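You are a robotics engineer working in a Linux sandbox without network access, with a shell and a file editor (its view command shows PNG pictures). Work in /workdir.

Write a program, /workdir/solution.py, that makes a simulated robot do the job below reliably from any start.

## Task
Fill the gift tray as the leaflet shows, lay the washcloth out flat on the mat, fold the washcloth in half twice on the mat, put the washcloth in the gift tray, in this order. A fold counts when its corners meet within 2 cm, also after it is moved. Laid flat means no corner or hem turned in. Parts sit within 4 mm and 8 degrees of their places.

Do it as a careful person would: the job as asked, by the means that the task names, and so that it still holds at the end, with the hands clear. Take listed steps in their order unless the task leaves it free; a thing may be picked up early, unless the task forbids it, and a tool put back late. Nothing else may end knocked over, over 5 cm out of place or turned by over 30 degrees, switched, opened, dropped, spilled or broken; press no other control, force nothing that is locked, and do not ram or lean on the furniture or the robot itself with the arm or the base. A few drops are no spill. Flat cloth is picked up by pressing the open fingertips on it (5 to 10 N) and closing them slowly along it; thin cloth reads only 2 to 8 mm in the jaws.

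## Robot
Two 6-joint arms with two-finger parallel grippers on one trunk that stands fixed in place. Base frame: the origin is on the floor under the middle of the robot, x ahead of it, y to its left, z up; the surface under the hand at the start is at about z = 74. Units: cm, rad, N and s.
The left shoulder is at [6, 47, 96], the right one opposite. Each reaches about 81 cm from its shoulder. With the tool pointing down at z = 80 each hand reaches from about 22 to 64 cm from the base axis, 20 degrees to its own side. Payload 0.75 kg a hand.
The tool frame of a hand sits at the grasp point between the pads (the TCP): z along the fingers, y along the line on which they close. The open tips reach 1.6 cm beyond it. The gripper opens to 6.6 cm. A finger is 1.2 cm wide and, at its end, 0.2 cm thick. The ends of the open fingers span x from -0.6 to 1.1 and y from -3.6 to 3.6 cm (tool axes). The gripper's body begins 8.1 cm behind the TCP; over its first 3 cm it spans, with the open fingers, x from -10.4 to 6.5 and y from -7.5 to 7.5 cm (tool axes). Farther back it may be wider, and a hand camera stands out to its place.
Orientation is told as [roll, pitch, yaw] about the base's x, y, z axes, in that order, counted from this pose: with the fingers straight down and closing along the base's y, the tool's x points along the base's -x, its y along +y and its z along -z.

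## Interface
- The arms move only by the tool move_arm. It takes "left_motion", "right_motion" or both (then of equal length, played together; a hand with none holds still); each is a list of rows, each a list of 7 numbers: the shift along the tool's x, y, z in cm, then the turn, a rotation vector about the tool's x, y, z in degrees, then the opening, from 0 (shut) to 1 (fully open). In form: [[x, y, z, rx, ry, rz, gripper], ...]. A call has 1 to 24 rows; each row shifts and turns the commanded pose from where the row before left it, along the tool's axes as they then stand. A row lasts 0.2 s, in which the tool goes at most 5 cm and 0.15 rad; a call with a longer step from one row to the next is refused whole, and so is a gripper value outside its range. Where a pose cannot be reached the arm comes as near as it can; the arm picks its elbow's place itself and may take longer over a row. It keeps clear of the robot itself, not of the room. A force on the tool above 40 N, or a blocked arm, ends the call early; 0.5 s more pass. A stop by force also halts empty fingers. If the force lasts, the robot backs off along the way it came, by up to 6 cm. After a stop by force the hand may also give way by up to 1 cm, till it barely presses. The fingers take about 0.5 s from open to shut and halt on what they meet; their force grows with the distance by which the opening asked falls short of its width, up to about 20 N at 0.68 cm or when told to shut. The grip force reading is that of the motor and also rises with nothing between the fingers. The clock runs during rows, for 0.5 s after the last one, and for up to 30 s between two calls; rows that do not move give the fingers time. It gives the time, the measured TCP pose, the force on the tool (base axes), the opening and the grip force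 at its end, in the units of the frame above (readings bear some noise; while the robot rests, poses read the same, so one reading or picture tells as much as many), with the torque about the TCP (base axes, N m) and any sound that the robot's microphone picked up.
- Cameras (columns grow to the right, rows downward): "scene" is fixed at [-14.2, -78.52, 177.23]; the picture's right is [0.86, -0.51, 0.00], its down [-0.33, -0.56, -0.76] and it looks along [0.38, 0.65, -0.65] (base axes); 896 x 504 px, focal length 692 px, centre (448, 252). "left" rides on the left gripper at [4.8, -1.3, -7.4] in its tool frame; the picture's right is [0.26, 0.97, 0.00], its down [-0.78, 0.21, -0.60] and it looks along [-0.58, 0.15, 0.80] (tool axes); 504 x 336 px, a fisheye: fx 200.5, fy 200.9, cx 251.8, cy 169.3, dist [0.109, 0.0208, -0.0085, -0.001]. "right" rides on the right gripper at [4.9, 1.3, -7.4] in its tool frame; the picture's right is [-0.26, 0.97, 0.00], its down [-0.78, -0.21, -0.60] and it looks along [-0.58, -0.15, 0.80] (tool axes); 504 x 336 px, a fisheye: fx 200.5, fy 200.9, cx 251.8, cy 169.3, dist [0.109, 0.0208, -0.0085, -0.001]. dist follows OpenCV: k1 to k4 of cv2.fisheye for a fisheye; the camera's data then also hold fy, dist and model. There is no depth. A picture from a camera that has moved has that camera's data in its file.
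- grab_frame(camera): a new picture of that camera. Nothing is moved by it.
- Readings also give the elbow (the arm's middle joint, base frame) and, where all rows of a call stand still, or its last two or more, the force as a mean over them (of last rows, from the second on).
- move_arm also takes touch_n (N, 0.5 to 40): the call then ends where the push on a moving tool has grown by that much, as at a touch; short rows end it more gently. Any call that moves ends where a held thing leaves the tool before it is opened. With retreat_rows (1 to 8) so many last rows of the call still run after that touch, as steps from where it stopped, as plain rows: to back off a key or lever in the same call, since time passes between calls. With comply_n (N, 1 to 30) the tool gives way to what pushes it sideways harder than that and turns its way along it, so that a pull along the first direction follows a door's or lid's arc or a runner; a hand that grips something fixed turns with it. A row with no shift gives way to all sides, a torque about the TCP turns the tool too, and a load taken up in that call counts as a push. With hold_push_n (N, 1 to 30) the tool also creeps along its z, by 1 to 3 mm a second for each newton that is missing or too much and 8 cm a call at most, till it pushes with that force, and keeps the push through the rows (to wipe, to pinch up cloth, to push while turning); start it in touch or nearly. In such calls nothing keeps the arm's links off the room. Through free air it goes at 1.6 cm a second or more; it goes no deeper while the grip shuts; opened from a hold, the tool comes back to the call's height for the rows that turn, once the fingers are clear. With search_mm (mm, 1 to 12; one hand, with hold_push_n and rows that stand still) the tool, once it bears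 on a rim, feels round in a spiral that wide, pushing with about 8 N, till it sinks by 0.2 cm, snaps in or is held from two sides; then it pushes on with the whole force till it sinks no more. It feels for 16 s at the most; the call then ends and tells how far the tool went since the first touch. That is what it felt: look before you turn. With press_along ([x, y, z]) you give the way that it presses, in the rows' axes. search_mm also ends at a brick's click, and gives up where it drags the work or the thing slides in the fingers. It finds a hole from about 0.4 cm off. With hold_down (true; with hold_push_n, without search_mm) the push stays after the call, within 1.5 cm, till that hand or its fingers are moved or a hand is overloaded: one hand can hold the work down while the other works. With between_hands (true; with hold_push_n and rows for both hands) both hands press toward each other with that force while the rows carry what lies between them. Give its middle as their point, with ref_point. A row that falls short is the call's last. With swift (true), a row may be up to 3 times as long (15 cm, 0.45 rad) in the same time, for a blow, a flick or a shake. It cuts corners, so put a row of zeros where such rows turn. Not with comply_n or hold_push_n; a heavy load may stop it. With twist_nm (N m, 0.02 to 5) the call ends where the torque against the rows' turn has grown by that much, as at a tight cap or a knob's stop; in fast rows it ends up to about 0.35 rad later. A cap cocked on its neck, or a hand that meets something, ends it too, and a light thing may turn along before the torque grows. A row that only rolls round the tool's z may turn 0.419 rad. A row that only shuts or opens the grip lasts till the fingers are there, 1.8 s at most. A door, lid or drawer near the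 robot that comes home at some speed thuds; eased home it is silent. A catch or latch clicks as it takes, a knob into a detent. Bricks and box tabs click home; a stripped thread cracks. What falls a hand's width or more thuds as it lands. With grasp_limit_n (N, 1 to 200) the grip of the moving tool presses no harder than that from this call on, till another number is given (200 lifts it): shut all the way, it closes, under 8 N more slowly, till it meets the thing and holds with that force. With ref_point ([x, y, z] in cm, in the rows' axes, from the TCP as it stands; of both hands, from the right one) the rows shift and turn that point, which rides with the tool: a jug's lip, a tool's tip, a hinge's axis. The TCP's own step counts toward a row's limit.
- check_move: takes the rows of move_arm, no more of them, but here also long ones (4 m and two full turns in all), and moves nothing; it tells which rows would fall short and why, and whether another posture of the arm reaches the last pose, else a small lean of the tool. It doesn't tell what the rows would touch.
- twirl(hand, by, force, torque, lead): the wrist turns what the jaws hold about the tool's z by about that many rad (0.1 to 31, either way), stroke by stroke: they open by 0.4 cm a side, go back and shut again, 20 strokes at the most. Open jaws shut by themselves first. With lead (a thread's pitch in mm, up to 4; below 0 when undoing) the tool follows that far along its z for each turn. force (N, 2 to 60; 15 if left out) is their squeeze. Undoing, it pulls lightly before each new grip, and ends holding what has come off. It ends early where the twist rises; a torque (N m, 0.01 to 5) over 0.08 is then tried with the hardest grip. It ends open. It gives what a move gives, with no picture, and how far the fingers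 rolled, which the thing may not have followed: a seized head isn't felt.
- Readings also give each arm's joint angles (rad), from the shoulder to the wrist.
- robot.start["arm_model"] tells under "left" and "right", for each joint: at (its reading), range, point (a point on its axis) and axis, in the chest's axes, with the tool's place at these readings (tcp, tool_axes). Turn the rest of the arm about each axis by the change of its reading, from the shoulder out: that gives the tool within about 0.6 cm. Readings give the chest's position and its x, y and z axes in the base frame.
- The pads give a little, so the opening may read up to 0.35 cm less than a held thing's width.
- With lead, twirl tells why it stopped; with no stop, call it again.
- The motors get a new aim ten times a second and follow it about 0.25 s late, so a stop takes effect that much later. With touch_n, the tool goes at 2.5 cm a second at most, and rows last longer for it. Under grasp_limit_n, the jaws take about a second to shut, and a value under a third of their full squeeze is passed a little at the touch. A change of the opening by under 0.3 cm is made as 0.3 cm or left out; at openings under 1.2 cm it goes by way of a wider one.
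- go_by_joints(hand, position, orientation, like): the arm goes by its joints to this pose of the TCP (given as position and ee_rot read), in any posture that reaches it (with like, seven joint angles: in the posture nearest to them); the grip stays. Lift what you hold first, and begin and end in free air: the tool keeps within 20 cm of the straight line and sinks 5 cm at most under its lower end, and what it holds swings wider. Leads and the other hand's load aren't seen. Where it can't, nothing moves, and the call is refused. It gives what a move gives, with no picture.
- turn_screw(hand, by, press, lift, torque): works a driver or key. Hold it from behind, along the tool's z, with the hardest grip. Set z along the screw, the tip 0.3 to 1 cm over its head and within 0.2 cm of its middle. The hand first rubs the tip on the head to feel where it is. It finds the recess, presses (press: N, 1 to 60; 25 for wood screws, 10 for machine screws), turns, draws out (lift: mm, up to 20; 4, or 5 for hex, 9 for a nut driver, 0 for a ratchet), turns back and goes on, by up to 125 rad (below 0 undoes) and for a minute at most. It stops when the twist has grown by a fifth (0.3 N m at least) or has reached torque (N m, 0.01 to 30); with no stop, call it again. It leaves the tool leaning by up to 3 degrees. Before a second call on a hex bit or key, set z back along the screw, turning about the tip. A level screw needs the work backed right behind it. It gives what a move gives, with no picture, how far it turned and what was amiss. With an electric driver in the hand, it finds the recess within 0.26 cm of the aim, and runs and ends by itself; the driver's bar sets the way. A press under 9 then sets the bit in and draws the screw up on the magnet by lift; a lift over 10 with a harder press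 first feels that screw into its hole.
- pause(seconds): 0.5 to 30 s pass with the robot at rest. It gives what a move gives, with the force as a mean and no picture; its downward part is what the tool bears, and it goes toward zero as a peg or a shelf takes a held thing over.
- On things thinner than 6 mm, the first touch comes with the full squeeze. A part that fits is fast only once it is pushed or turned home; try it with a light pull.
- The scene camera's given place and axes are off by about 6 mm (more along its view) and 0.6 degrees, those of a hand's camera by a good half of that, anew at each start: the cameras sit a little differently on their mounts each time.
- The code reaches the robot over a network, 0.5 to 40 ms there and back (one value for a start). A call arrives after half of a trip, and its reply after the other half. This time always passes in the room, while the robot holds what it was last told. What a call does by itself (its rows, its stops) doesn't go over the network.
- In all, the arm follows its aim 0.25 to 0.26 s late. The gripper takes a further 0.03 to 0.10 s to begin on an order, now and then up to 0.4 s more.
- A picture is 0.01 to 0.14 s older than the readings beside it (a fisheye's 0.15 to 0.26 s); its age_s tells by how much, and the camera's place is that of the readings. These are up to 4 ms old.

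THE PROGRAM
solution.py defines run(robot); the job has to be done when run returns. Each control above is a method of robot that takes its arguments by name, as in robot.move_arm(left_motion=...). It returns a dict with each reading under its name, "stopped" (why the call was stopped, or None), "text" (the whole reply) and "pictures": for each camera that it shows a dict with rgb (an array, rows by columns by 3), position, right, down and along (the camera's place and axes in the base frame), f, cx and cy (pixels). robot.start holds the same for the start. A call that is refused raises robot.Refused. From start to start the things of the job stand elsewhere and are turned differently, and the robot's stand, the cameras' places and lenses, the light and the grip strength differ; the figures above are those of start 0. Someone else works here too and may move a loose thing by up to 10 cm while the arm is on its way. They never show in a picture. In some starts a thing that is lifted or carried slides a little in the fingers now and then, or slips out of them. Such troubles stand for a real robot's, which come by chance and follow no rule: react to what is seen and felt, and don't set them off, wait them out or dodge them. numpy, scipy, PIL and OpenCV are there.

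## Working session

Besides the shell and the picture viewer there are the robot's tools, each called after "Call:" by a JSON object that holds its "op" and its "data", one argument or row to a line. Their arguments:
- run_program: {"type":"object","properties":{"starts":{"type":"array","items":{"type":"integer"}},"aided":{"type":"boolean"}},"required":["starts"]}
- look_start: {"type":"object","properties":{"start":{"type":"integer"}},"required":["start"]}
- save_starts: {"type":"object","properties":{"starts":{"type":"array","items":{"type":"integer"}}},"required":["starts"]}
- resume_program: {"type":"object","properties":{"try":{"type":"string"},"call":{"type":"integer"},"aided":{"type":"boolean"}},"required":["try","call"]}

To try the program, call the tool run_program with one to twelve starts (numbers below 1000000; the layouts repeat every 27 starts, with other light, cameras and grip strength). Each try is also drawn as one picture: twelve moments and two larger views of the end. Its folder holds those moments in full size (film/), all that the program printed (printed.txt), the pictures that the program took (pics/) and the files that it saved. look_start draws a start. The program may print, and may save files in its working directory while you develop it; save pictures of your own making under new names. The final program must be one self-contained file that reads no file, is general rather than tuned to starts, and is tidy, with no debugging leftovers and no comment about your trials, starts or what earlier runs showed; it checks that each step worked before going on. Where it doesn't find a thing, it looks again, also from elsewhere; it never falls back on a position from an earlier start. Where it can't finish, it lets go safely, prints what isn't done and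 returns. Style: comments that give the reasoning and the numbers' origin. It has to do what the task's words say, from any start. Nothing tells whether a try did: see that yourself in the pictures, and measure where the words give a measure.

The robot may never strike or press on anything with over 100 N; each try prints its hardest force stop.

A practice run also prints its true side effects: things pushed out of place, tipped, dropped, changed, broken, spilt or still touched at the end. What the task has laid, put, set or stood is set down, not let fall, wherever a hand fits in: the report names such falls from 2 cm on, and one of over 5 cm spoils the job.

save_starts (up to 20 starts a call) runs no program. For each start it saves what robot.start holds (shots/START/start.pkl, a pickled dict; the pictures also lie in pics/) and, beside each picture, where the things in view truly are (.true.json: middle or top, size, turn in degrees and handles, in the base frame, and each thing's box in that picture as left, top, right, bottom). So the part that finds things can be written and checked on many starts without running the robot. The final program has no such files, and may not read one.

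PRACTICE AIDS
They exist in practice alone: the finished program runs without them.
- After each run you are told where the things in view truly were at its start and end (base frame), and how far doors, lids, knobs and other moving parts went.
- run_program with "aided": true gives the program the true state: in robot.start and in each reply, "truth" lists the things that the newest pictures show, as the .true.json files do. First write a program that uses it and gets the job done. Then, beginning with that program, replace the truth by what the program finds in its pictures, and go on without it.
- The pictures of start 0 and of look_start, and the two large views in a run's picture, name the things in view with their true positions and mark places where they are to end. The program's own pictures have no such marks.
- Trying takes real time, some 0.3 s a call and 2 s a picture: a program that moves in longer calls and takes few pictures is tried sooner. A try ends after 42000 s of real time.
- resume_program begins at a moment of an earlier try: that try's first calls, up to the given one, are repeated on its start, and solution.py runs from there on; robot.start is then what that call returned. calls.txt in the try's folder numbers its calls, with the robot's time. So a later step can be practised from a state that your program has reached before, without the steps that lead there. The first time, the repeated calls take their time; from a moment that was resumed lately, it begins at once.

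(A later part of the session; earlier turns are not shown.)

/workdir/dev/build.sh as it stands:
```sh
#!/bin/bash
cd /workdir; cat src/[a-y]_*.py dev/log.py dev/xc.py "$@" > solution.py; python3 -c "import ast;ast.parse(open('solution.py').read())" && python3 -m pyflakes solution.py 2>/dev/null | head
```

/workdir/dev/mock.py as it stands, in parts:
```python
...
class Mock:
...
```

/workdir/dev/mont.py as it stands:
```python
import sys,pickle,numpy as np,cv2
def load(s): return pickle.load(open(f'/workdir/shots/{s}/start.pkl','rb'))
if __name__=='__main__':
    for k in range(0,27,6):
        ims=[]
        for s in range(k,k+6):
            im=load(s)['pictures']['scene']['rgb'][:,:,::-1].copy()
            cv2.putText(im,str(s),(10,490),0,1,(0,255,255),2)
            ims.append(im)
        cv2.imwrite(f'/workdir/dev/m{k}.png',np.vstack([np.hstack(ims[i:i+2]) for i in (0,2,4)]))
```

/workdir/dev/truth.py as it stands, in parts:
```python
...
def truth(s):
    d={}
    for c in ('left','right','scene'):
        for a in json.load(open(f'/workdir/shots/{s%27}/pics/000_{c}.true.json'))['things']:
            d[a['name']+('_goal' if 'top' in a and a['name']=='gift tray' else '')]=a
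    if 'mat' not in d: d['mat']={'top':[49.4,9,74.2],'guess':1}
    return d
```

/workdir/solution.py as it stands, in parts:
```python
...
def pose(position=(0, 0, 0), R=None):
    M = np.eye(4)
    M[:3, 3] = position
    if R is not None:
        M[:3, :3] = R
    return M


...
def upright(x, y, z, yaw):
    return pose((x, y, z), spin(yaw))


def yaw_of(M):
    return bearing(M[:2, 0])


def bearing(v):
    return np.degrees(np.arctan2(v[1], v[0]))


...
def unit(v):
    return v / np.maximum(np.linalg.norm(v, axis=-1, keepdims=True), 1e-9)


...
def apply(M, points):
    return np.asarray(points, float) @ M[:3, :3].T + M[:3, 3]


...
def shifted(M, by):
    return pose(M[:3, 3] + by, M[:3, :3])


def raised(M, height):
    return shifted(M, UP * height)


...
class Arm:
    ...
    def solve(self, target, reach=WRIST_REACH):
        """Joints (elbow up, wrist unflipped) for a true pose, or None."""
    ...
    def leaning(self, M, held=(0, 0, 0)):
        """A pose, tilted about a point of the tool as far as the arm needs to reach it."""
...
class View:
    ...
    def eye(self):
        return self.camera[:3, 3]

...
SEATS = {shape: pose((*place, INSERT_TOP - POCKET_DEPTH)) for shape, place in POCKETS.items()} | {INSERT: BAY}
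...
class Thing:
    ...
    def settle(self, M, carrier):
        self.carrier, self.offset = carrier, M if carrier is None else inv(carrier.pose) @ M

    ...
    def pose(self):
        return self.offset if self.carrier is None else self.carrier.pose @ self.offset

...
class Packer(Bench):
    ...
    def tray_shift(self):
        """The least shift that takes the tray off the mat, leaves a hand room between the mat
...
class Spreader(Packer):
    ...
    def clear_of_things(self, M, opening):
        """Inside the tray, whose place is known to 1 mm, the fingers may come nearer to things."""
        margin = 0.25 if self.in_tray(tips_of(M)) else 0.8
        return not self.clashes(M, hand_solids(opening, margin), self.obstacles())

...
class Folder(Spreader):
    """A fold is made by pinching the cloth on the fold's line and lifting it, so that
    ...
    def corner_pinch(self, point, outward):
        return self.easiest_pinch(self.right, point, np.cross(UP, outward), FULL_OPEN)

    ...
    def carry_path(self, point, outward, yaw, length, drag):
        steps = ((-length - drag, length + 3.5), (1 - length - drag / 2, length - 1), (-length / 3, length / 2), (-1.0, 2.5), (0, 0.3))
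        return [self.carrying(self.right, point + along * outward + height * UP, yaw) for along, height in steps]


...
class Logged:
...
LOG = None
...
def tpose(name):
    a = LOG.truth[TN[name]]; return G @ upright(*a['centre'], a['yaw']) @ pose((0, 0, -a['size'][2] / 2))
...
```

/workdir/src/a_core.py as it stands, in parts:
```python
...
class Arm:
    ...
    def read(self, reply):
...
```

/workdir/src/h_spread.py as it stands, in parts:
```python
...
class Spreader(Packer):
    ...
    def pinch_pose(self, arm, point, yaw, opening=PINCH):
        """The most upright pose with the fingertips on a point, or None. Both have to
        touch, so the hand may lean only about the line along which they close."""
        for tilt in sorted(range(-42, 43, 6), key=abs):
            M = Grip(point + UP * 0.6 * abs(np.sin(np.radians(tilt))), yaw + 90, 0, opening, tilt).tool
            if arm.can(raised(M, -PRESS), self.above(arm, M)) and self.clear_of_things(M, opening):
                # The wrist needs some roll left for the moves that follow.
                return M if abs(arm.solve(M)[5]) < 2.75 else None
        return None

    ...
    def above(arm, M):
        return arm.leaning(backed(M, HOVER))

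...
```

```bash
cd /workdir && cat > dev/t_traylay.py <<'E'
import sys,os,time; sys.path.insert(0,'/workdir/dev'); sys.path.insert(0,'/workdir'); os.chdir('/tmp')
import solution as S, numpy as np
from mock import Mock
for n in range(27):
    m=Mock(S,n); S.LOG=S.Logged(m); S.G=np.eye(4); p=S.Folder(S.LOG); p.mat=S.upright(*S.LOG.truth['mat']['top'],0)
    T=p.things; T[S.TRAY].settle(S.tpose('tray'),None)
    sh=p.tray_shift(); T[S.TRAY].settle(S.shifted(T[S.TRAY].pose,sh),None); T[S.INSERT].settle(T[S.TRAY].pose@S.BAY,T[S.TRAY])
    for g in S.GIFTS+(S.CARD,): T[g].settle(T[S.INSERT].pose@S.SEATS[g],T[S.INSERT])
    P=T[S.TRAY].pose; arm=p.right; out=[]
    for s in (1,-1):
        way=P[:3,:3]@S.unit(np.array([s,-1.0,0])); r=[]
        for ins in (2.2,4.7):
            end=S.apply(P,S.CLOTH_PLACE)+(10.9-1.2-ins)*way
            for flip in (0,180):
                yaw=S.bearing(way)+flip
                path=p.carry_path(end,way,yaw,21.5-ins,1.5); path.insert(0,arm.leaning(S.raised(path[0],5),S.TIPS))
                can=''.join('.' if arm.can(M) else 'X' for M in path); cl=''.join('.' if p.clear_of_things(M,3.0) else 'C' for M in path[-2:])
                q=arm.solve(path[-1]); r.append(f"{can}{cl}{'' if q is None else round(q[5],1)}")
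            r.append('P' if p.corner_pinch(end,way) else '-')
        out.append(f"way{S.bearing(way):.0f} end{end[:2].round()} "+' '.join(r))
    print(n,S.apply(P,S.CLOTH_PLACE)[:2].round(),'yaw',round(S.yaw_of(P)),' | '.join(out))
E
python3 dev/t_traylay.py
```

```text
0 [ 35. -26.] yaw -111 way-156 end[ 30. -28.] ........-2.9 ........0.3 - ........-2.9 ........0.2 - | way114 end[ 33. -22.] ........-1.2 ........2.0 - ........-1.2 ........1.9 -
1 [ 39. -43.] yaw -88 way-133 end[ 35. -47.] ........2.2 ........-0.9 - ........2.3 ........-0.8 - | way137 end[ 35. -40.] ........-2.1 ........1.0 - ........-2.1 ........1.0 -
2 [ 43. -47.] yaw 2 way-43 end[ 47. -50.] ........0.6 ........-2.5 - ........0.7 ........-2.5 - | way-133 end[ 40. -50.] ........2.1 ........-1.0 - ........2.2 ........-0.9 -
3 [ 38. -37.] yaw -154 way161 end[ 34. -35.] ........-2.3 ........0.8 - ........-2.4 ........0.7 - | way71 end[ 40. -32.] ........-0.8 ........2.4 - ........-0.8 ........2.3 -
4 [ 46. -30.] yaw -150 way165 end[ 41. -28.] ........-2.3 ........0.8 - ........-2.4 ........0.7 - | way75 end[ 47. -25.] ........-0.8 ........2.4 - ........-0.8 ........2.3 -
5 [ 48. -39.] yaw 85 way40 end[ 52. -35.] ........-0.4 ........2.7 - ........-0.4 ........2.7 - | way-50 end[ 52. -42.] ........0.9 ........-2.2 - ........1.0 ........-2.2 -
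6 [ 45. -45.] yaw 23 way-22 end[ 49. -46.] ........0.4 ........-2.8 - ........0.4 ........-2.7 - | way-112 end[ 43. -49.] ........1.8 ........-1.3 - ........1.9 ........-1.2 -
7 [ 44. -62.] yaw -1 way-46 end[ 47. -65.] ........0.4 ........-2.8 - ........0.4 ........-2.8 - | way-136 end[ 40. -65.] ........1.8 ........-1.3 - ........1.9 ........-1.2 -
8 [ 49. -55.] yaw 30 way-15 end[ 54. -56.] ........0.1 XXXXXX.. - ........0.1 XXXXXX.. - | way-105 end[ 48. -60.] ........1.5 ........-1.7 - ........1.5 ........-1.6 -
9 [ 46. -50.] yaw 150 way105 end[ 45. -45.] ........-1.7 ........1.4 - ........-1.8 ........1.3 - | way15 end[ 51. -49.] ........-0.3 ........2.9 - ........-0.3 ........2.8 -
10 [ 43. -50.] yaw -21 way-66 end[ 45. -54.] ........0.9 ........-2.2 - ........1.0 ........-2.2 - | way-156 end[ 39. -52.] ........2.5 ........-0.6 - ........2.6 ........-0.6 -
11 [ 47. -55.] yaw 18 way-27 end[ 51. -57.] ........0.2 ........-2.9 - ........0.2 ........-2.9 - | way-117 end[ 45. -60.] ........1.7 ........-1.5 - ........1.7 ........-1.4 -
12 [ 44. -47.] yaw -123 way-168 end[ 40. -48.] ........2.9 ........-0.3 - ........2.9 ........-0.2 - | way102 end[ 43. -42.] ........-1.6 ........1.5 - ........-1.6 ........1.5 -
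13 [ 46. -41.] yaw -20 way-65 end[ 48. -45.] ........1.1 ........-2.0 - ........1.2 ........-2.0 - | way-155 end[ 41. -43.] ........2.8 ........-0.3 - ........2.8 ........-0.3 -
14 [ 40. -44.] yaw -9 way-54 end[ 43. -48.] ........0.9 ........-2.3 - ........0.9 ........-2.2 - | way-144 end[ 36. -47.] ........2.5 ........-0.7 - ........2.5 ........-0.6 -
15 [ 41. -43.] yaw -67 way-112 end[ 39. -47.] ........1.9 ........-1.3 - ........1.9 ........-1.2 - | way158 end[ 36. -41.] ........-2.5 ........0.6 - ........-2.5 ........0.6 -
16 [ 44. -43.] yaw -110 way-155 end[ 39. -46.] ........2.7 ........-0.4 - ........2.7 ........-0.4 - | way115 end[ 42. -39.] ........-1.7 ........1.4 - ........-1.8 ........1.3 -
17 [ 43. -45.] yaw -50 way-95 end[ 42. -50.] ........1.5 ........-1.6 - ........1.6 ........-1.5 - | way175 end[ 38. -44.] XXX.....-3.0 ........0.2 - XXX.....-3.0 ........0.2 -
18 [ 50. -46.] yaw 134 way89 end[ 50. -41.] ........-1.4 ........1.8 - ........-1.4 ........1.7 - | way-1 end[ 55. -46.] ........0.0 XXXXXX.. - ........0.0 XXXXXX.. -
19 [ 40. -53.] yaw -169 way146 end[ 36. -51.] ........-2.6 ........0.5 - ........-2.7 ........0.5 - | way56 end[ 43. -49.] ........-1.0 ........2.1 - ........-1.0 ........2.1 -
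20 [ 49. -44.] yaw 112 way67 end[ 51. -39.] ........-0.9 ........2.2 - ........-1.0 ........2.1 - | way-23 end[ 53. -46.] ........0.4 ........-2.7 - ........0.4 ........-2.7 -
21 [ 46. -55.] yaw 7 way-38 end[ 50. -58.] ........0.4 ........-2.7 - ........0.4 ........-2.7 - | way-128 end[ 43. -59.] ........1.8 ........-1.3 - ........1.9 ........-1.2 -
22 [ 46. -45.] yaw 171 way126 end[ 43. -41.] ........-2.0 ........1.2 - ........-2.0 ........1.1 - | way36 end[ 50. -42.] ........-0.5 ........2.6 - ........-0.5 ........2.6 -
23 [ 47. -27.] yaw 121 way76 end[ 48. -23.] ........-0.8 ........2.4 - ........-0.8 ........2.3 - | way-14 end[ 52. -29.] ........0.6 ........-2.5 - ........0.6 ........-2.5 -
24 [ 54. -38.] yaw 28 way-17 end[ 58. -39.] ........0.4 ........-2.7 - ........0.4 ........-2.7 - | way-107 end[ 52. -43.] ........1.9 ........-1.2 - ........1.9 ........-1.2 -
25 [ 42. -49.] yaw -132 way-177 end[ 37. -49.] XXXXXX.. ........-0.1 - XXXXXX.. ........-0.1 - | way93 end[ 41. -44.] ........-1.4 ........1.7 - ........-1.5 ........1.6 -
26 [ 50. -51.] yaw 120 way75 end[ 51. -46.] ........-1.2 ........1.9 - ........-1.3 ........1.8 - | way-15 end[ 55. -52.] ........0.1 ........-3.0 - ........0.2 ........-3.0 -
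```

```bash
cd /workdir && python3 - <<'E'
s=open('/workdir/src/h_spread.py').read()
s=s.replace("self.above(arm, M)) and self.clear_of_things(M, opening):","self.above(arm, M)) and self.clear_of_things(raised(M, 0.4), opening):")
open('/workdir/src/h_spread.py','w').write(s)
E
dev/build.sh dev/e10.py && python3 dev/t_traylay.py | grep -c -- " - " ; time python3 dev/t_mock10.py 3 5 1 | cut -c1-900
```

```text
0
3 mat 39,-1 slide[42.  0.] fold_once[38.  0.] [14, 0, 0, 0] [23, 20, 5, 0] [14, 0, 30, 35] [4, 0, 0, 0] fold_again[36. -4.] out-74 laid[ 40. -32.]0 CLASHr[ 41. -29.  76.] CLASHr[ 41. -29.  76.] laid[ 41. -29.]0 CLASHr[ 41. -29.  76.] CLASHr[ 41. -30.  76.] laid[ 41. -30.]0 t 180 cpu 4 []
5 mat 39,-1 slide[42.  0.] fold_once[38.  0.] [14, 0, 30, 35] [4, 0, 0, 0] [14, 0, 0, 0] [23, 20, 5, 0] fold_again[36. -4.] out-74 laid[ 52. -35.]0 CLASHr[ 54. -33.  76.] CLASHr[ 54. -33.  76.] laid[ 54. -34.]0 CLASHr[ 55. -34.  76.] CLASHr[ 54. -34.  76.] laid[ 53. -34.]0 t 188 cpu 4 []
1 mat 44,-6 slide[42. -3.] fold_once[38. -3.] [12, 0, 30, 35] [0, 0, 0, 0] [12, 0, 0, 0] [20, 20, 5, 0] fold_again[ 37. -10.] out-74 laid[ 39. -15.]0 laid[ 40. -18.]0 laid[ 39. -17.]0 t 175 cpu 3 []
real	0m11.478s
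user	0m11.548s
sys	0m0.130s
```

Call:
{"op": "run_program", "data": {
  "starts": [190,191,199,200,202,208,193,192,194],
  "aided": true
}}

```text
start 190: the program ran to its end; ended at 548 s after 358 calls; force stops 1, the hardest at 40 N; side effects: none; picture: runs/020_start190/film.png
truly, at the start (base frame, cm): gift tray middle [40.1, -38.2, 75.2], turned -88.0 degrees; wooden insert middle [28.0, 31.2, 75.5], turned -89.0 degrees; lavender candle middle [32.7, -43.0, 77.0], turned -88.0 degrees; bath salts bottle middle [40.4, -33.7, 78.1], turned -88.0 degrees; lip balm middle [40.7, -42.7, 77.7], turned -88.0 degrees; honey soap middle [32.4, -34.5, 76.9], turned -80.0 degrees; gift card middle [38.0, 21.9, 78.3], turned -63.0 degrees; washcloth middle [50.0, 19.1, 76.3], its own corners [[49.1, 20.4, 74.3], [41.5, 13.3, 74.4], [58.6, 16.4, 74.6], [59.7, 24.2, 74.3]], 28% lying open; mat top [44.4, -6.0, 74.2], turned -90.0 degrees; gift tray top [36.8, -38.3, 74.5], turned -88.0 degrees; card rest middle [38.0, 21.9, 75.3], turned -63.0 degrees
truly, at the end (base frame, cm): gift tray middle [42.6, -43.6, 75.2], turned -88.0 degrees; wooden insert middle [28.0, 31.2, 75.5], turned -89.0 degrees; lavender candle middle [35.2, -48.3, 77.0], turned -89.0 degrees; bath salts bottle middle [43.0, -39.1, 78.1], turned -89.0 degrees; lip balm middle [43.2, -48.0, 77.7], turned -89.0 degrees; honey soap middle [35.0, -39.8, 76.9], turned -80.0 degrees; gift card middle [38.0, 21.9, 78.3], turned -63.0 degrees; washcloth middle [35.8, -5.0, 75.5], its own corners [[35.3, -2.2, 75.0], [42.9, -17.2, 74.8], [43.4, -16.8, 76.1], [32.7, 9.9, 76.3]], 37% lying open; mat top [44.4, -6.0, 74.2], turned -90.0 degrees; gift tray top [39.3, -43.7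, 74.5], turned -88.0 degrees; card rest middle [38.0, 21.9, 75.3], turned -63.0 degrees
sim 547.8 real 3571 cpu 27

start 191: the program ran to its end; ended at 694 s after 460 calls; force stops 1, the hardest at 40 N; side effects: none; picture: runs/020_start191/film.png
truly, at the start (base frame, cm): gift tray middle [42.8, -43.3, 75.2], turned 2.0 degrees; wooden insert middle [23.2, 37.4, 75.5], turned 91.0 degrees; lavender candle middle [47.6, -50.6, 77.0], turned 2.0 degrees; bath salts bottle middle [38.3, -43.0, 78.1], turned 2.0 degrees; lip balm middle [47.3, -42.6, 77.7], turned 2.0 degrees; honey soap middle [39.1, -50.9, 76.9], turned 10.0 degrees; gift card middle [38.7, 42.2, 78.3], turned -93.0 degrees; washcloth middle [47.0, 37.1, 76.2], its own corners [[45.1, 38.7, 74.3], [40.2, 27.1, 76.4], [55.8, 33.6, 74.3], [55.8, 42.5, 74.3]], 30% lying open; mat top [39.4, -1.0, 74.2], turned -90.0 degrees; gift tray top [42.9, -46.6, 74.5], turned 2.0 degrees
truly, at the end (base frame, cm): gift tray middle [42.8, -43.3, 75.2], turned 2.0 degrees; wooden insert middle [23.2, 37.4, 75.5], turned 91.0 degrees; lavender candle middle [47.6, -50.6, 77.0], turned 2.0 degrees; bath salts bottle middle [38.3, -43.0, 78.1], turned 2.0 degrees; lip balm middle [47.3, -42.6, 77.7], turned 2.0 degrees; honey soap middle [39.1, -50.9, 76.9], turned 10.0 degrees; gift card middle [38.7, 42.2, 78.3], turned -93.0 degrees; washcloth middle [38.9, -1.7, 75.6], its own corners [[37.7, -14.1, 76.3], [26.7, 11.1, 76.3], [38.4, -12.5, 74.5], [41.4, -15.2, 74.5]], 35% lying open; mat top [39.4, -1.0, 74.2], turned -90.0 degrees; gift tray top [42.9, -46.6, 74.5], turned 2.0 degrees; card rest middle [38.7, 42.2, 75.3], turned -93.0 degrees
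sim 694.1 real 5016 cpu 31

start 199: the program ran to its end; ended at 508 s after 339 calls; force stops 0; side effects: none; picture: runs/020_start199/film.png
truly, at the start (base frame, cm): gift tray middle [44.6, -36.6, 75.3], turned -21.0 degrees; wooden insert middle [25.6, 29.6, 75.5], turned -87.0 degrees; lavender candle middle [46.1, -45.2, 77.1], turned -21.0 degrees; bath salts bottle middle [40.5, -34.5, 78.2], turned -21.0 degrees; lip balm middle [49.0, -37.7, 77.8], turned -21.0 degrees; honey soap middle [38.2, -42.2, 77.0], turned -13.0 degrees; gift card middle [36.0, 33.9, 78.3], turned -78.0 degrees; washcloth middle [48.6, 19.3, 76.2], its own corners [[46.5, 21.1, 74.3], [41.6, 10.4, 74.7], [56.9, 16.6, 74.5], [57.7, 24.5, 74.3]], 30% lying open; mat top [39.4, -6.0, 74.2], turned -90.0 degrees; gift tray top [43.4, -39.6, 74.6], turned -21.0 degrees; card rest middle [36.0, 33.9, 75.3], turned -78.0 degrees
truly, at the end (base frame, cm): gift tray middle [44.3, -47.3, 75.2], turned -20.0 degrees; wooden insert middle [25.6, 29.6, 75.5], turned -87.0 degrees; lavender candle middle [46.0, -55.9, 77.0], turned -20.0 degrees; bath salts bottle middle [40.3, -45.3, 78.1], turned -20.0 degrees; lip balm middle [48.7, -48.4, 77.7], turned -20.0 degrees; honey soap middle [38.0, -53.0, 76.9], turned -12.0 degrees; gift card middle [36.0, 33.9, 78.3], turned -78.0 degrees; washcloth middle [41.5, -10.6, 75.7], its own corners [[44.5, -13.6, 74.5], [48.2, -19.2, 74.8], [37.8, -14.6, 75.0], [37.8, -15.4, 74.5]], 36% lying open; mat top [39.4, -6.0, 74.2], turned -90.0 degrees; gift tray top [43.2, -50.4, 74.5], turned -20.0 degrees; card rest middle [36.0, 33.9, 75.3], turned -78.0 degrees; leaflet middle [75.7, -12.5, 87.3], turned -100.0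 degrees
sim 507.8 real 3339 cpu 25

start 200: the program ran to its end; ended at 684 s after 462 calls; force stops 0; side effects: none; picture: runs/020_start200/film.png
truly, at the start (base frame, cm): gift tray middle [34.9, -35.0, 75.4], turned 18.0 degrees; wooden insert middle [22.9, 22.8, 75.5], turned -92.0 degrees; lavender candle middle [41.4, -40.8, 77.1], turned 18.0 degrees; bath salts bottle middle [30.4, -35.9, 78.2], turned 18.0 degrees; lip balm middle [39.0, -33.2, 77.9], turned 18.0 degrees; honey soap middle [33.4, -43.4, 77.0], turned 26.0 degrees; gift card middle [35.7, 22.1, 78.3], turned -104.0 degrees; washcloth middle [47.4, 22.3, 76.1], its own corners [[46.1, 23.3, 74.2], [41.8, 12.7, 75.0], [56.7, 21.6, 74.3], [55.1, 30.5, 74.4]], 29% lying open; mat top [39.4, -11.0, 74.2], turned -90.0 degrees; gift tray top [35.9, -38.1, 74.6], turned 18.0 degrees; card rest middle [35.7, 22.1, 75.3], turned -104.0 degrees
truly, at the end (base frame, cm): gift tray middle [46.3, -52.6, 75.2], turned 18.0 degrees; wooden insert middle [22.9, 22.8, 75.5], turned -92.0 degrees; lavender candle middle [52.9, -58.3, 77.0], turned 18.0 degrees; bath salts bottle middle [41.8, -53.5, 78.1], turned 18.0 degrees; lip balm middle [50.4, -50.7, 77.7], turned 18.0 degrees; honey soap middle [44.8, -60.9, 76.9], turned 26.0 degrees; gift card middle [35.7, 22.1, 78.3], turned -104.0 degrees; washcloth middle [38.6, -6.6, 75.9], its own corners [[44.5, 4.7, 74.5], [27.8, -16.2, 75.2], [27.9, -19.1, 75.3], [42.1, 2.4, 75.0]], 30% lying open; mat top [39.4, -11.0, 74.2], turned -90.0 degrees; gift tray top [47.3, -55.7, 74.5], turned 18.0 degrees; card rest middle [35.7, 22.1, 75.3], turned -104.0 degrees
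sim 683.5 real 4855 cpu 30

start 202: the program ran to its end; ended at 685 s after 447 calls; force stops 0; side effects: none; picture: runs/020_start202/film.png
truly, at the start (base frame, cm): gift tray middle [52.0, -37.7, 75.2], turned -20.0 degrees; wooden insert middle [29.9, 41.4, 75.5], turned -86.0 degrees; lavender candle middle [53.7, -46.2, 77.0], turned -20.0 degrees; bath salts bottle middle [48.0, -35.7, 78.1], turned -20.0 degrees; lip balm middle [56.4, -38.7, 77.7], turned -20.0 degrees; honey soap middle [45.7, -43.4, 76.9], turned -12.0 degrees; gift card middle [46.0, 45.6, 78.3], turned -118.0 degrees; washcloth middle [50.8, 29.9, 76.1], its own corners [[48.9, 31.4, 74.3], [45.4, 20.2, 75.5], [60.4, 26.0, 74.3], [57.8, 38.4, 74.3]], 31% lying open; mat top [44.4, 4.0, 74.2], turned -90.0 degrees; gift tray top [50.9, -40.8, 74.5], turned -20.0 degrees
truly, at the end (base frame, cm): gift tray middle [47.5, -37.7, 75.2], turned -20.0 degrees; wooden insert middle [29.9, 41.4, 75.5], turned -86.0 degrees; lavender candle middle [49.2, -46.3, 77.0], turned -20.0 degrees; bath salts bottle middle [43.4, -35.7, 78.1], turned -20.0 degrees; lip balm middle [51.9, -38.8, 77.7], turned -20.0 degrees; honey soap middle [41.2, -43.4, 76.9], turned -12.0 degrees; gift card middle [46.0, 45.6, 78.3], turned -118.0 degrees; washcloth middle [37.7, -2.1, 75.9], its own corners [[39.0, -12.9, 75.0], [32.4, -3.7, 74.5], [41.1, -13.8, 76.0], [42.1, -12.9, 75.2]], 28% lying open; mat top [44.4, 4.0, 74.2], turned -90.0 degrees
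sim 685.4 real 4524 cpu 32

start 208: the program ran to its end; ended at 586 s after 370 calls; force stops 0; side effects: none; picture: runs/020_start208/film.png
truly, at the start (base frame, cm): gift tray middle [37.4, -45.6, 75.3], turned -169.0 degrees; wooden insert middle [24.8, 13.3, 75.5], turned -88.0 degrees; lavender candle middle [31.6, -39.1, 77.2], turned -169.0 degrees; bath salts bottle middle [42.0, -45.3, 78.2], turned -169.0 degrees; lip balm middle [33.1, -47.0, 77.8], turned -169.0 degrees; honey soap middle [39.9, -37.5, 77.1], turned -161.0 degrees; gift card middle [39.2, 16.3, 78.3], turned -101.0 degrees; washcloth middle [44.8, 11.4, 76.3], its own corners [[42.4, 13.2, 74.3], [37.4, 2.7, 75.3], [46.2, 3.3, 78.0], [53.8, 16.9, 74.3]], 31% lying open; mat top [39.4, -21.0, 74.2], turned -90.0 degrees; gift tray top [36.8, -42.4, 74.7], turned -169.0 degrees; card rest middle [39.2, 16.3, 75.3], turned -101.0 degrees; leaflet middle [68.7, -35.4, 87.3], turned -94.0 degrees
truly, at the end (base frame, cm): gift tray middle [42.0, -57.0, 75.2], turned -170.0 degrees; wooden insert middle [24.8, 13.3, 75.5], turned -88.0 degrees; lavender candle middle [36.2, -50.5, 77.0], turned -170.0 degrees; bath salts bottle middle [46.5, -56.7, 78.1], turned -170.0 degrees; lip balm middle [37.7, -58.3, 77.7], turned -170.0 degrees; honey soap middle [44.6, -48.9, 76.9], turned -162.0 degrees; gift card middle [39.2, 16.3, 78.3], turned -101.0 degrees; washcloth middle [39.8, -17.1, 76.0], its own corners [[40.2, -30.3, 75.8], [33.0, -19.3, 74.5], [40.2, -27.1, 76.9], [41.7, -27.9, 75.2]], 27% lying open; mat top [39.4, -21.0, 74.2], turned -90.0 degrees; gift tray top [41.4, -53.7, 74.5], turned -170.0 degrees; card rest middle [39.2, 16.3, 75.3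], turned -101.0 degrees; leaflet middle [68.7, -35.4, 87.3], turned -94.0 degrees
sim 586.0 real 4126 cpu 28

start 193: the program ran to its end; ended at 333 s after 204 calls; force stops 0; side effects: gift cloth is still touched; picture: runs/020_start193/film.png
truly, at the start (base frame, cm): gift tray middle [55.7, -30.6, 75.2], turned -150.0 degrees; wooden insert middle [32.7, 44.0, 75.5], turned -84.0 degrees; lavender candle middle [48.0, -26.4, 77.0], turned -150.0 degrees; bath salts bottle middle [59.8, -28.8, 78.1], turned -150.0 degrees; lip balm middle [52.0, -33.3, 77.7], turned -150.0 degrees; honey soap middle [55.4, -22.1, 76.9], turned -142.0 degrees; gift card middle [44.1, 38.4, 78.3], turned -57.0 degrees; washcloth middle [56.5, 37.8, 76.0], its own corners [[54.3, 39.6, 74.3], [48.2, 29.5, 76.9], [63.8, 32.6, 74.3], [67.7, 41.5, 74.3]], 30% lying open; mat top [49.4, 9.0, 74.2], turned -90.0 degrees; gift tray top [54.0, -27.8, 74.5], turned -150.0 degrees; card rest middle [44.1, 38.4, 75.3], turned -57.0 degrees
truly, at the end (base frame, cm): gift tray middle [45.8, -30.9, 75.2], turned -150.0 degrees; wooden insert middle [32.7, 44.0, 75.5], turned -84.0 degrees; lavender candle middle [38.2, -26.6, 77.0], turned -150.0 degrees; bath salts bottle middle [49.9, -29.1, 78.1], turned -150.0 degrees; lip balm middle [42.1, -33.6, 77.7], turned -150.0 degrees; honey soap middle [45.6, -22.4, 76.9], turned -142.0 degrees; gift card middle [44.0, 38.4, 78.3], turned -57.0 degrees; washcloth middle [52.6, 16.3, 81.0], its own corners [[40.7, 11.1, 74.5], [51.6, 15.1, 97.5], [50.8, 17.1, 75.0], [54.8, 14.9, 75.8]], 22% lying open; mat top [49.4, 9.0, 74.2], turned -90.0 degrees; gift tray top [44.1, -28.1, 74.5], turned -150.0 degrees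; card rest middle [44.1, 38.4, 75.3], turned -57.0 degrees; leaflet middle [84.9, -5.9, 87.3], turned -87.0 degrees
EXC Lost('the right hand cannot reach [52. 14. 78.]')
sim 333.0 real 1984 cpu 23

start 192: the program ran to its end; ended at 662 s after 473 calls; force stops 0; side effects: none; picture: runs/020_start192/film.png
truly, at the start (base frame, cm): gift tray middle [38.8, -28.6, 75.3], turned -154.0 degrees; wooden insert middle [25.4, 30.3, 75.5], turned -87.0 degrees; lavender candle middle [31.5, -23.9, 77.2], turned -154.0 degrees; bath salts bottle middle [43.1, -27.1, 78.2], turned -154.0 degrees; lip balm middle [35.0, -31.1, 77.8], turned -154.0 degrees; honey soap middle [39.1, -20.1, 77.1], turned -146.0 degrees; gift card middle [34.7, 33.5, 78.3], turned -125.0 degrees; washcloth middle [44.3, 29.6, 76.3], its own corners [[43.4, 30.3, 74.2], [37.9, 20.5, 74.5], [51.1, 32.6, 74.9], [52.9, 37.0, 74.3]], 25% lying open; mat top [39.4, -1.0, 74.2], turned -90.0 degrees; gift tray top [37.4, -25.6, 74.7], turned -154.0 degrees; card rest middle [34.7, 33.5, 75.3], turned -125.0 degrees
truly, at the end (base frame, cm): gift tray middle [36.9, -42.6, 75.2], turned -157.0 degrees; wooden insert middle [41.0, -52.0, 76.0], turned -157.0 degrees; lavender candle middle [47.7, -49.2, 78.4], turned -156.0 degrees; bath salts bottle middle [36.8, -53.9, 79.5], turned -154.0 degrees; lip balm middle [33.4, -55.2, 79.1], turned -159.0 degrees; honey soap middle [41.5, -50.7, 78.3], turned -155.0 degrees; gift card middle [42.6, -53.1, 79.4], turned -157.0 degrees; washcloth middle [43.8, -11.0, 75.3], its own corners [[48.5, -21.9, 74.4], [38.8, -16.4, 74.5], [34.3, -15.4, 74.5], [51.6, -21.2, 74.8]], 36% lying open; mat top [39.4, -1.0, 74.2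], turned -90.0 degrees; gift tray top [35.6, -39.6, 74.5], turned -157.0 degrees; leaflet middle [74.4, -8.6, 87.3], turned -76.0 degrees; card rest middle [35.1, 33.4, 75.3], turned -125.0 degrees
sim 661.5 real 2877 cpu 36

start 194: the program ran to its end; ended at 673 s after 502 calls; force stops 0; side effects: none; picture: runs/020_start194/film.png
truly, at the start (base frame, cm): gift tray middle [45.0, -24.3, 75.3], turned 85.0 degrees; wooden insert middle [28.3, 20.5, 75.7], turned -87.0 degrees; lavender candle middle [52.8, -20.4, 77.2], turned 85.0 degrees; bath salts bottle middle [44.1, -28.8, 78.2], turned 85.0 degrees; lip balm middle [44.8, -19.8, 77.9], turned 85.0 degrees; honey soap middle [52.1, -28.9, 77.0], turned 93.0 degrees; gift card middle [34.2, 39.7, 78.3], turned -63.0 degrees; washcloth middle [56.4, 35.9, 76.1], its own corners [[53.7, 37.7, 74.3], [51.7, 24.9, 75.1], [66.8, 32.1, 74.3], [63.4, 43.7, 74.3]], 33% lying open; mat top [39.4, -1.0, 74.2], turned -90.0 degrees; gift tray top [48.2, -24.5, 74.6], turned 85.0 degrees; card rest middle [34.2, 39.7, 75.3], turned -63.0 degrees
truly, at the end (base frame, cm): gift tray middle [43.8, -39.0, 75.2], turned 88.0 degrees; wooden insert middle [33.6, -38.7, 76.0], turned 88.0 degrees; lavender candle middle [33.4, -45.8, 78.4], turned 87.0 degrees; bath salts bottle middle [33.8, -34.1, 79.5], turned 87.0 degrees; lip balm middle [34.0, -30.3, 79.1], turned 88.0 degrees; honey soap middle [34.6, -39.9, 78.3], turned 89.0 degrees; gift card middle [31.9, -39.8, 79.4], turned 89.0 degrees; washcloth middle [38.0, -6.1, 76.2], its own corners [[39.2, -13.8, 74.5], [38.2, -9.4, 77.0], [32.3, -14.6, 74.9], [40.8, -14.9, 75.0]], 30% lying open; mat top [39.4, -1.0, 74.2],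 turned -90.0 degrees; gift tray top [47.0, -39.1, 74.5], turned 88.0 degrees; card rest middle [34.4, 39.9, 75.3], turned -63.0 degrees; leaflet middle [72.8, -3.0, 87.3], turned -92.0 degrees
sim 672.5 real 2948 cpu 38
```

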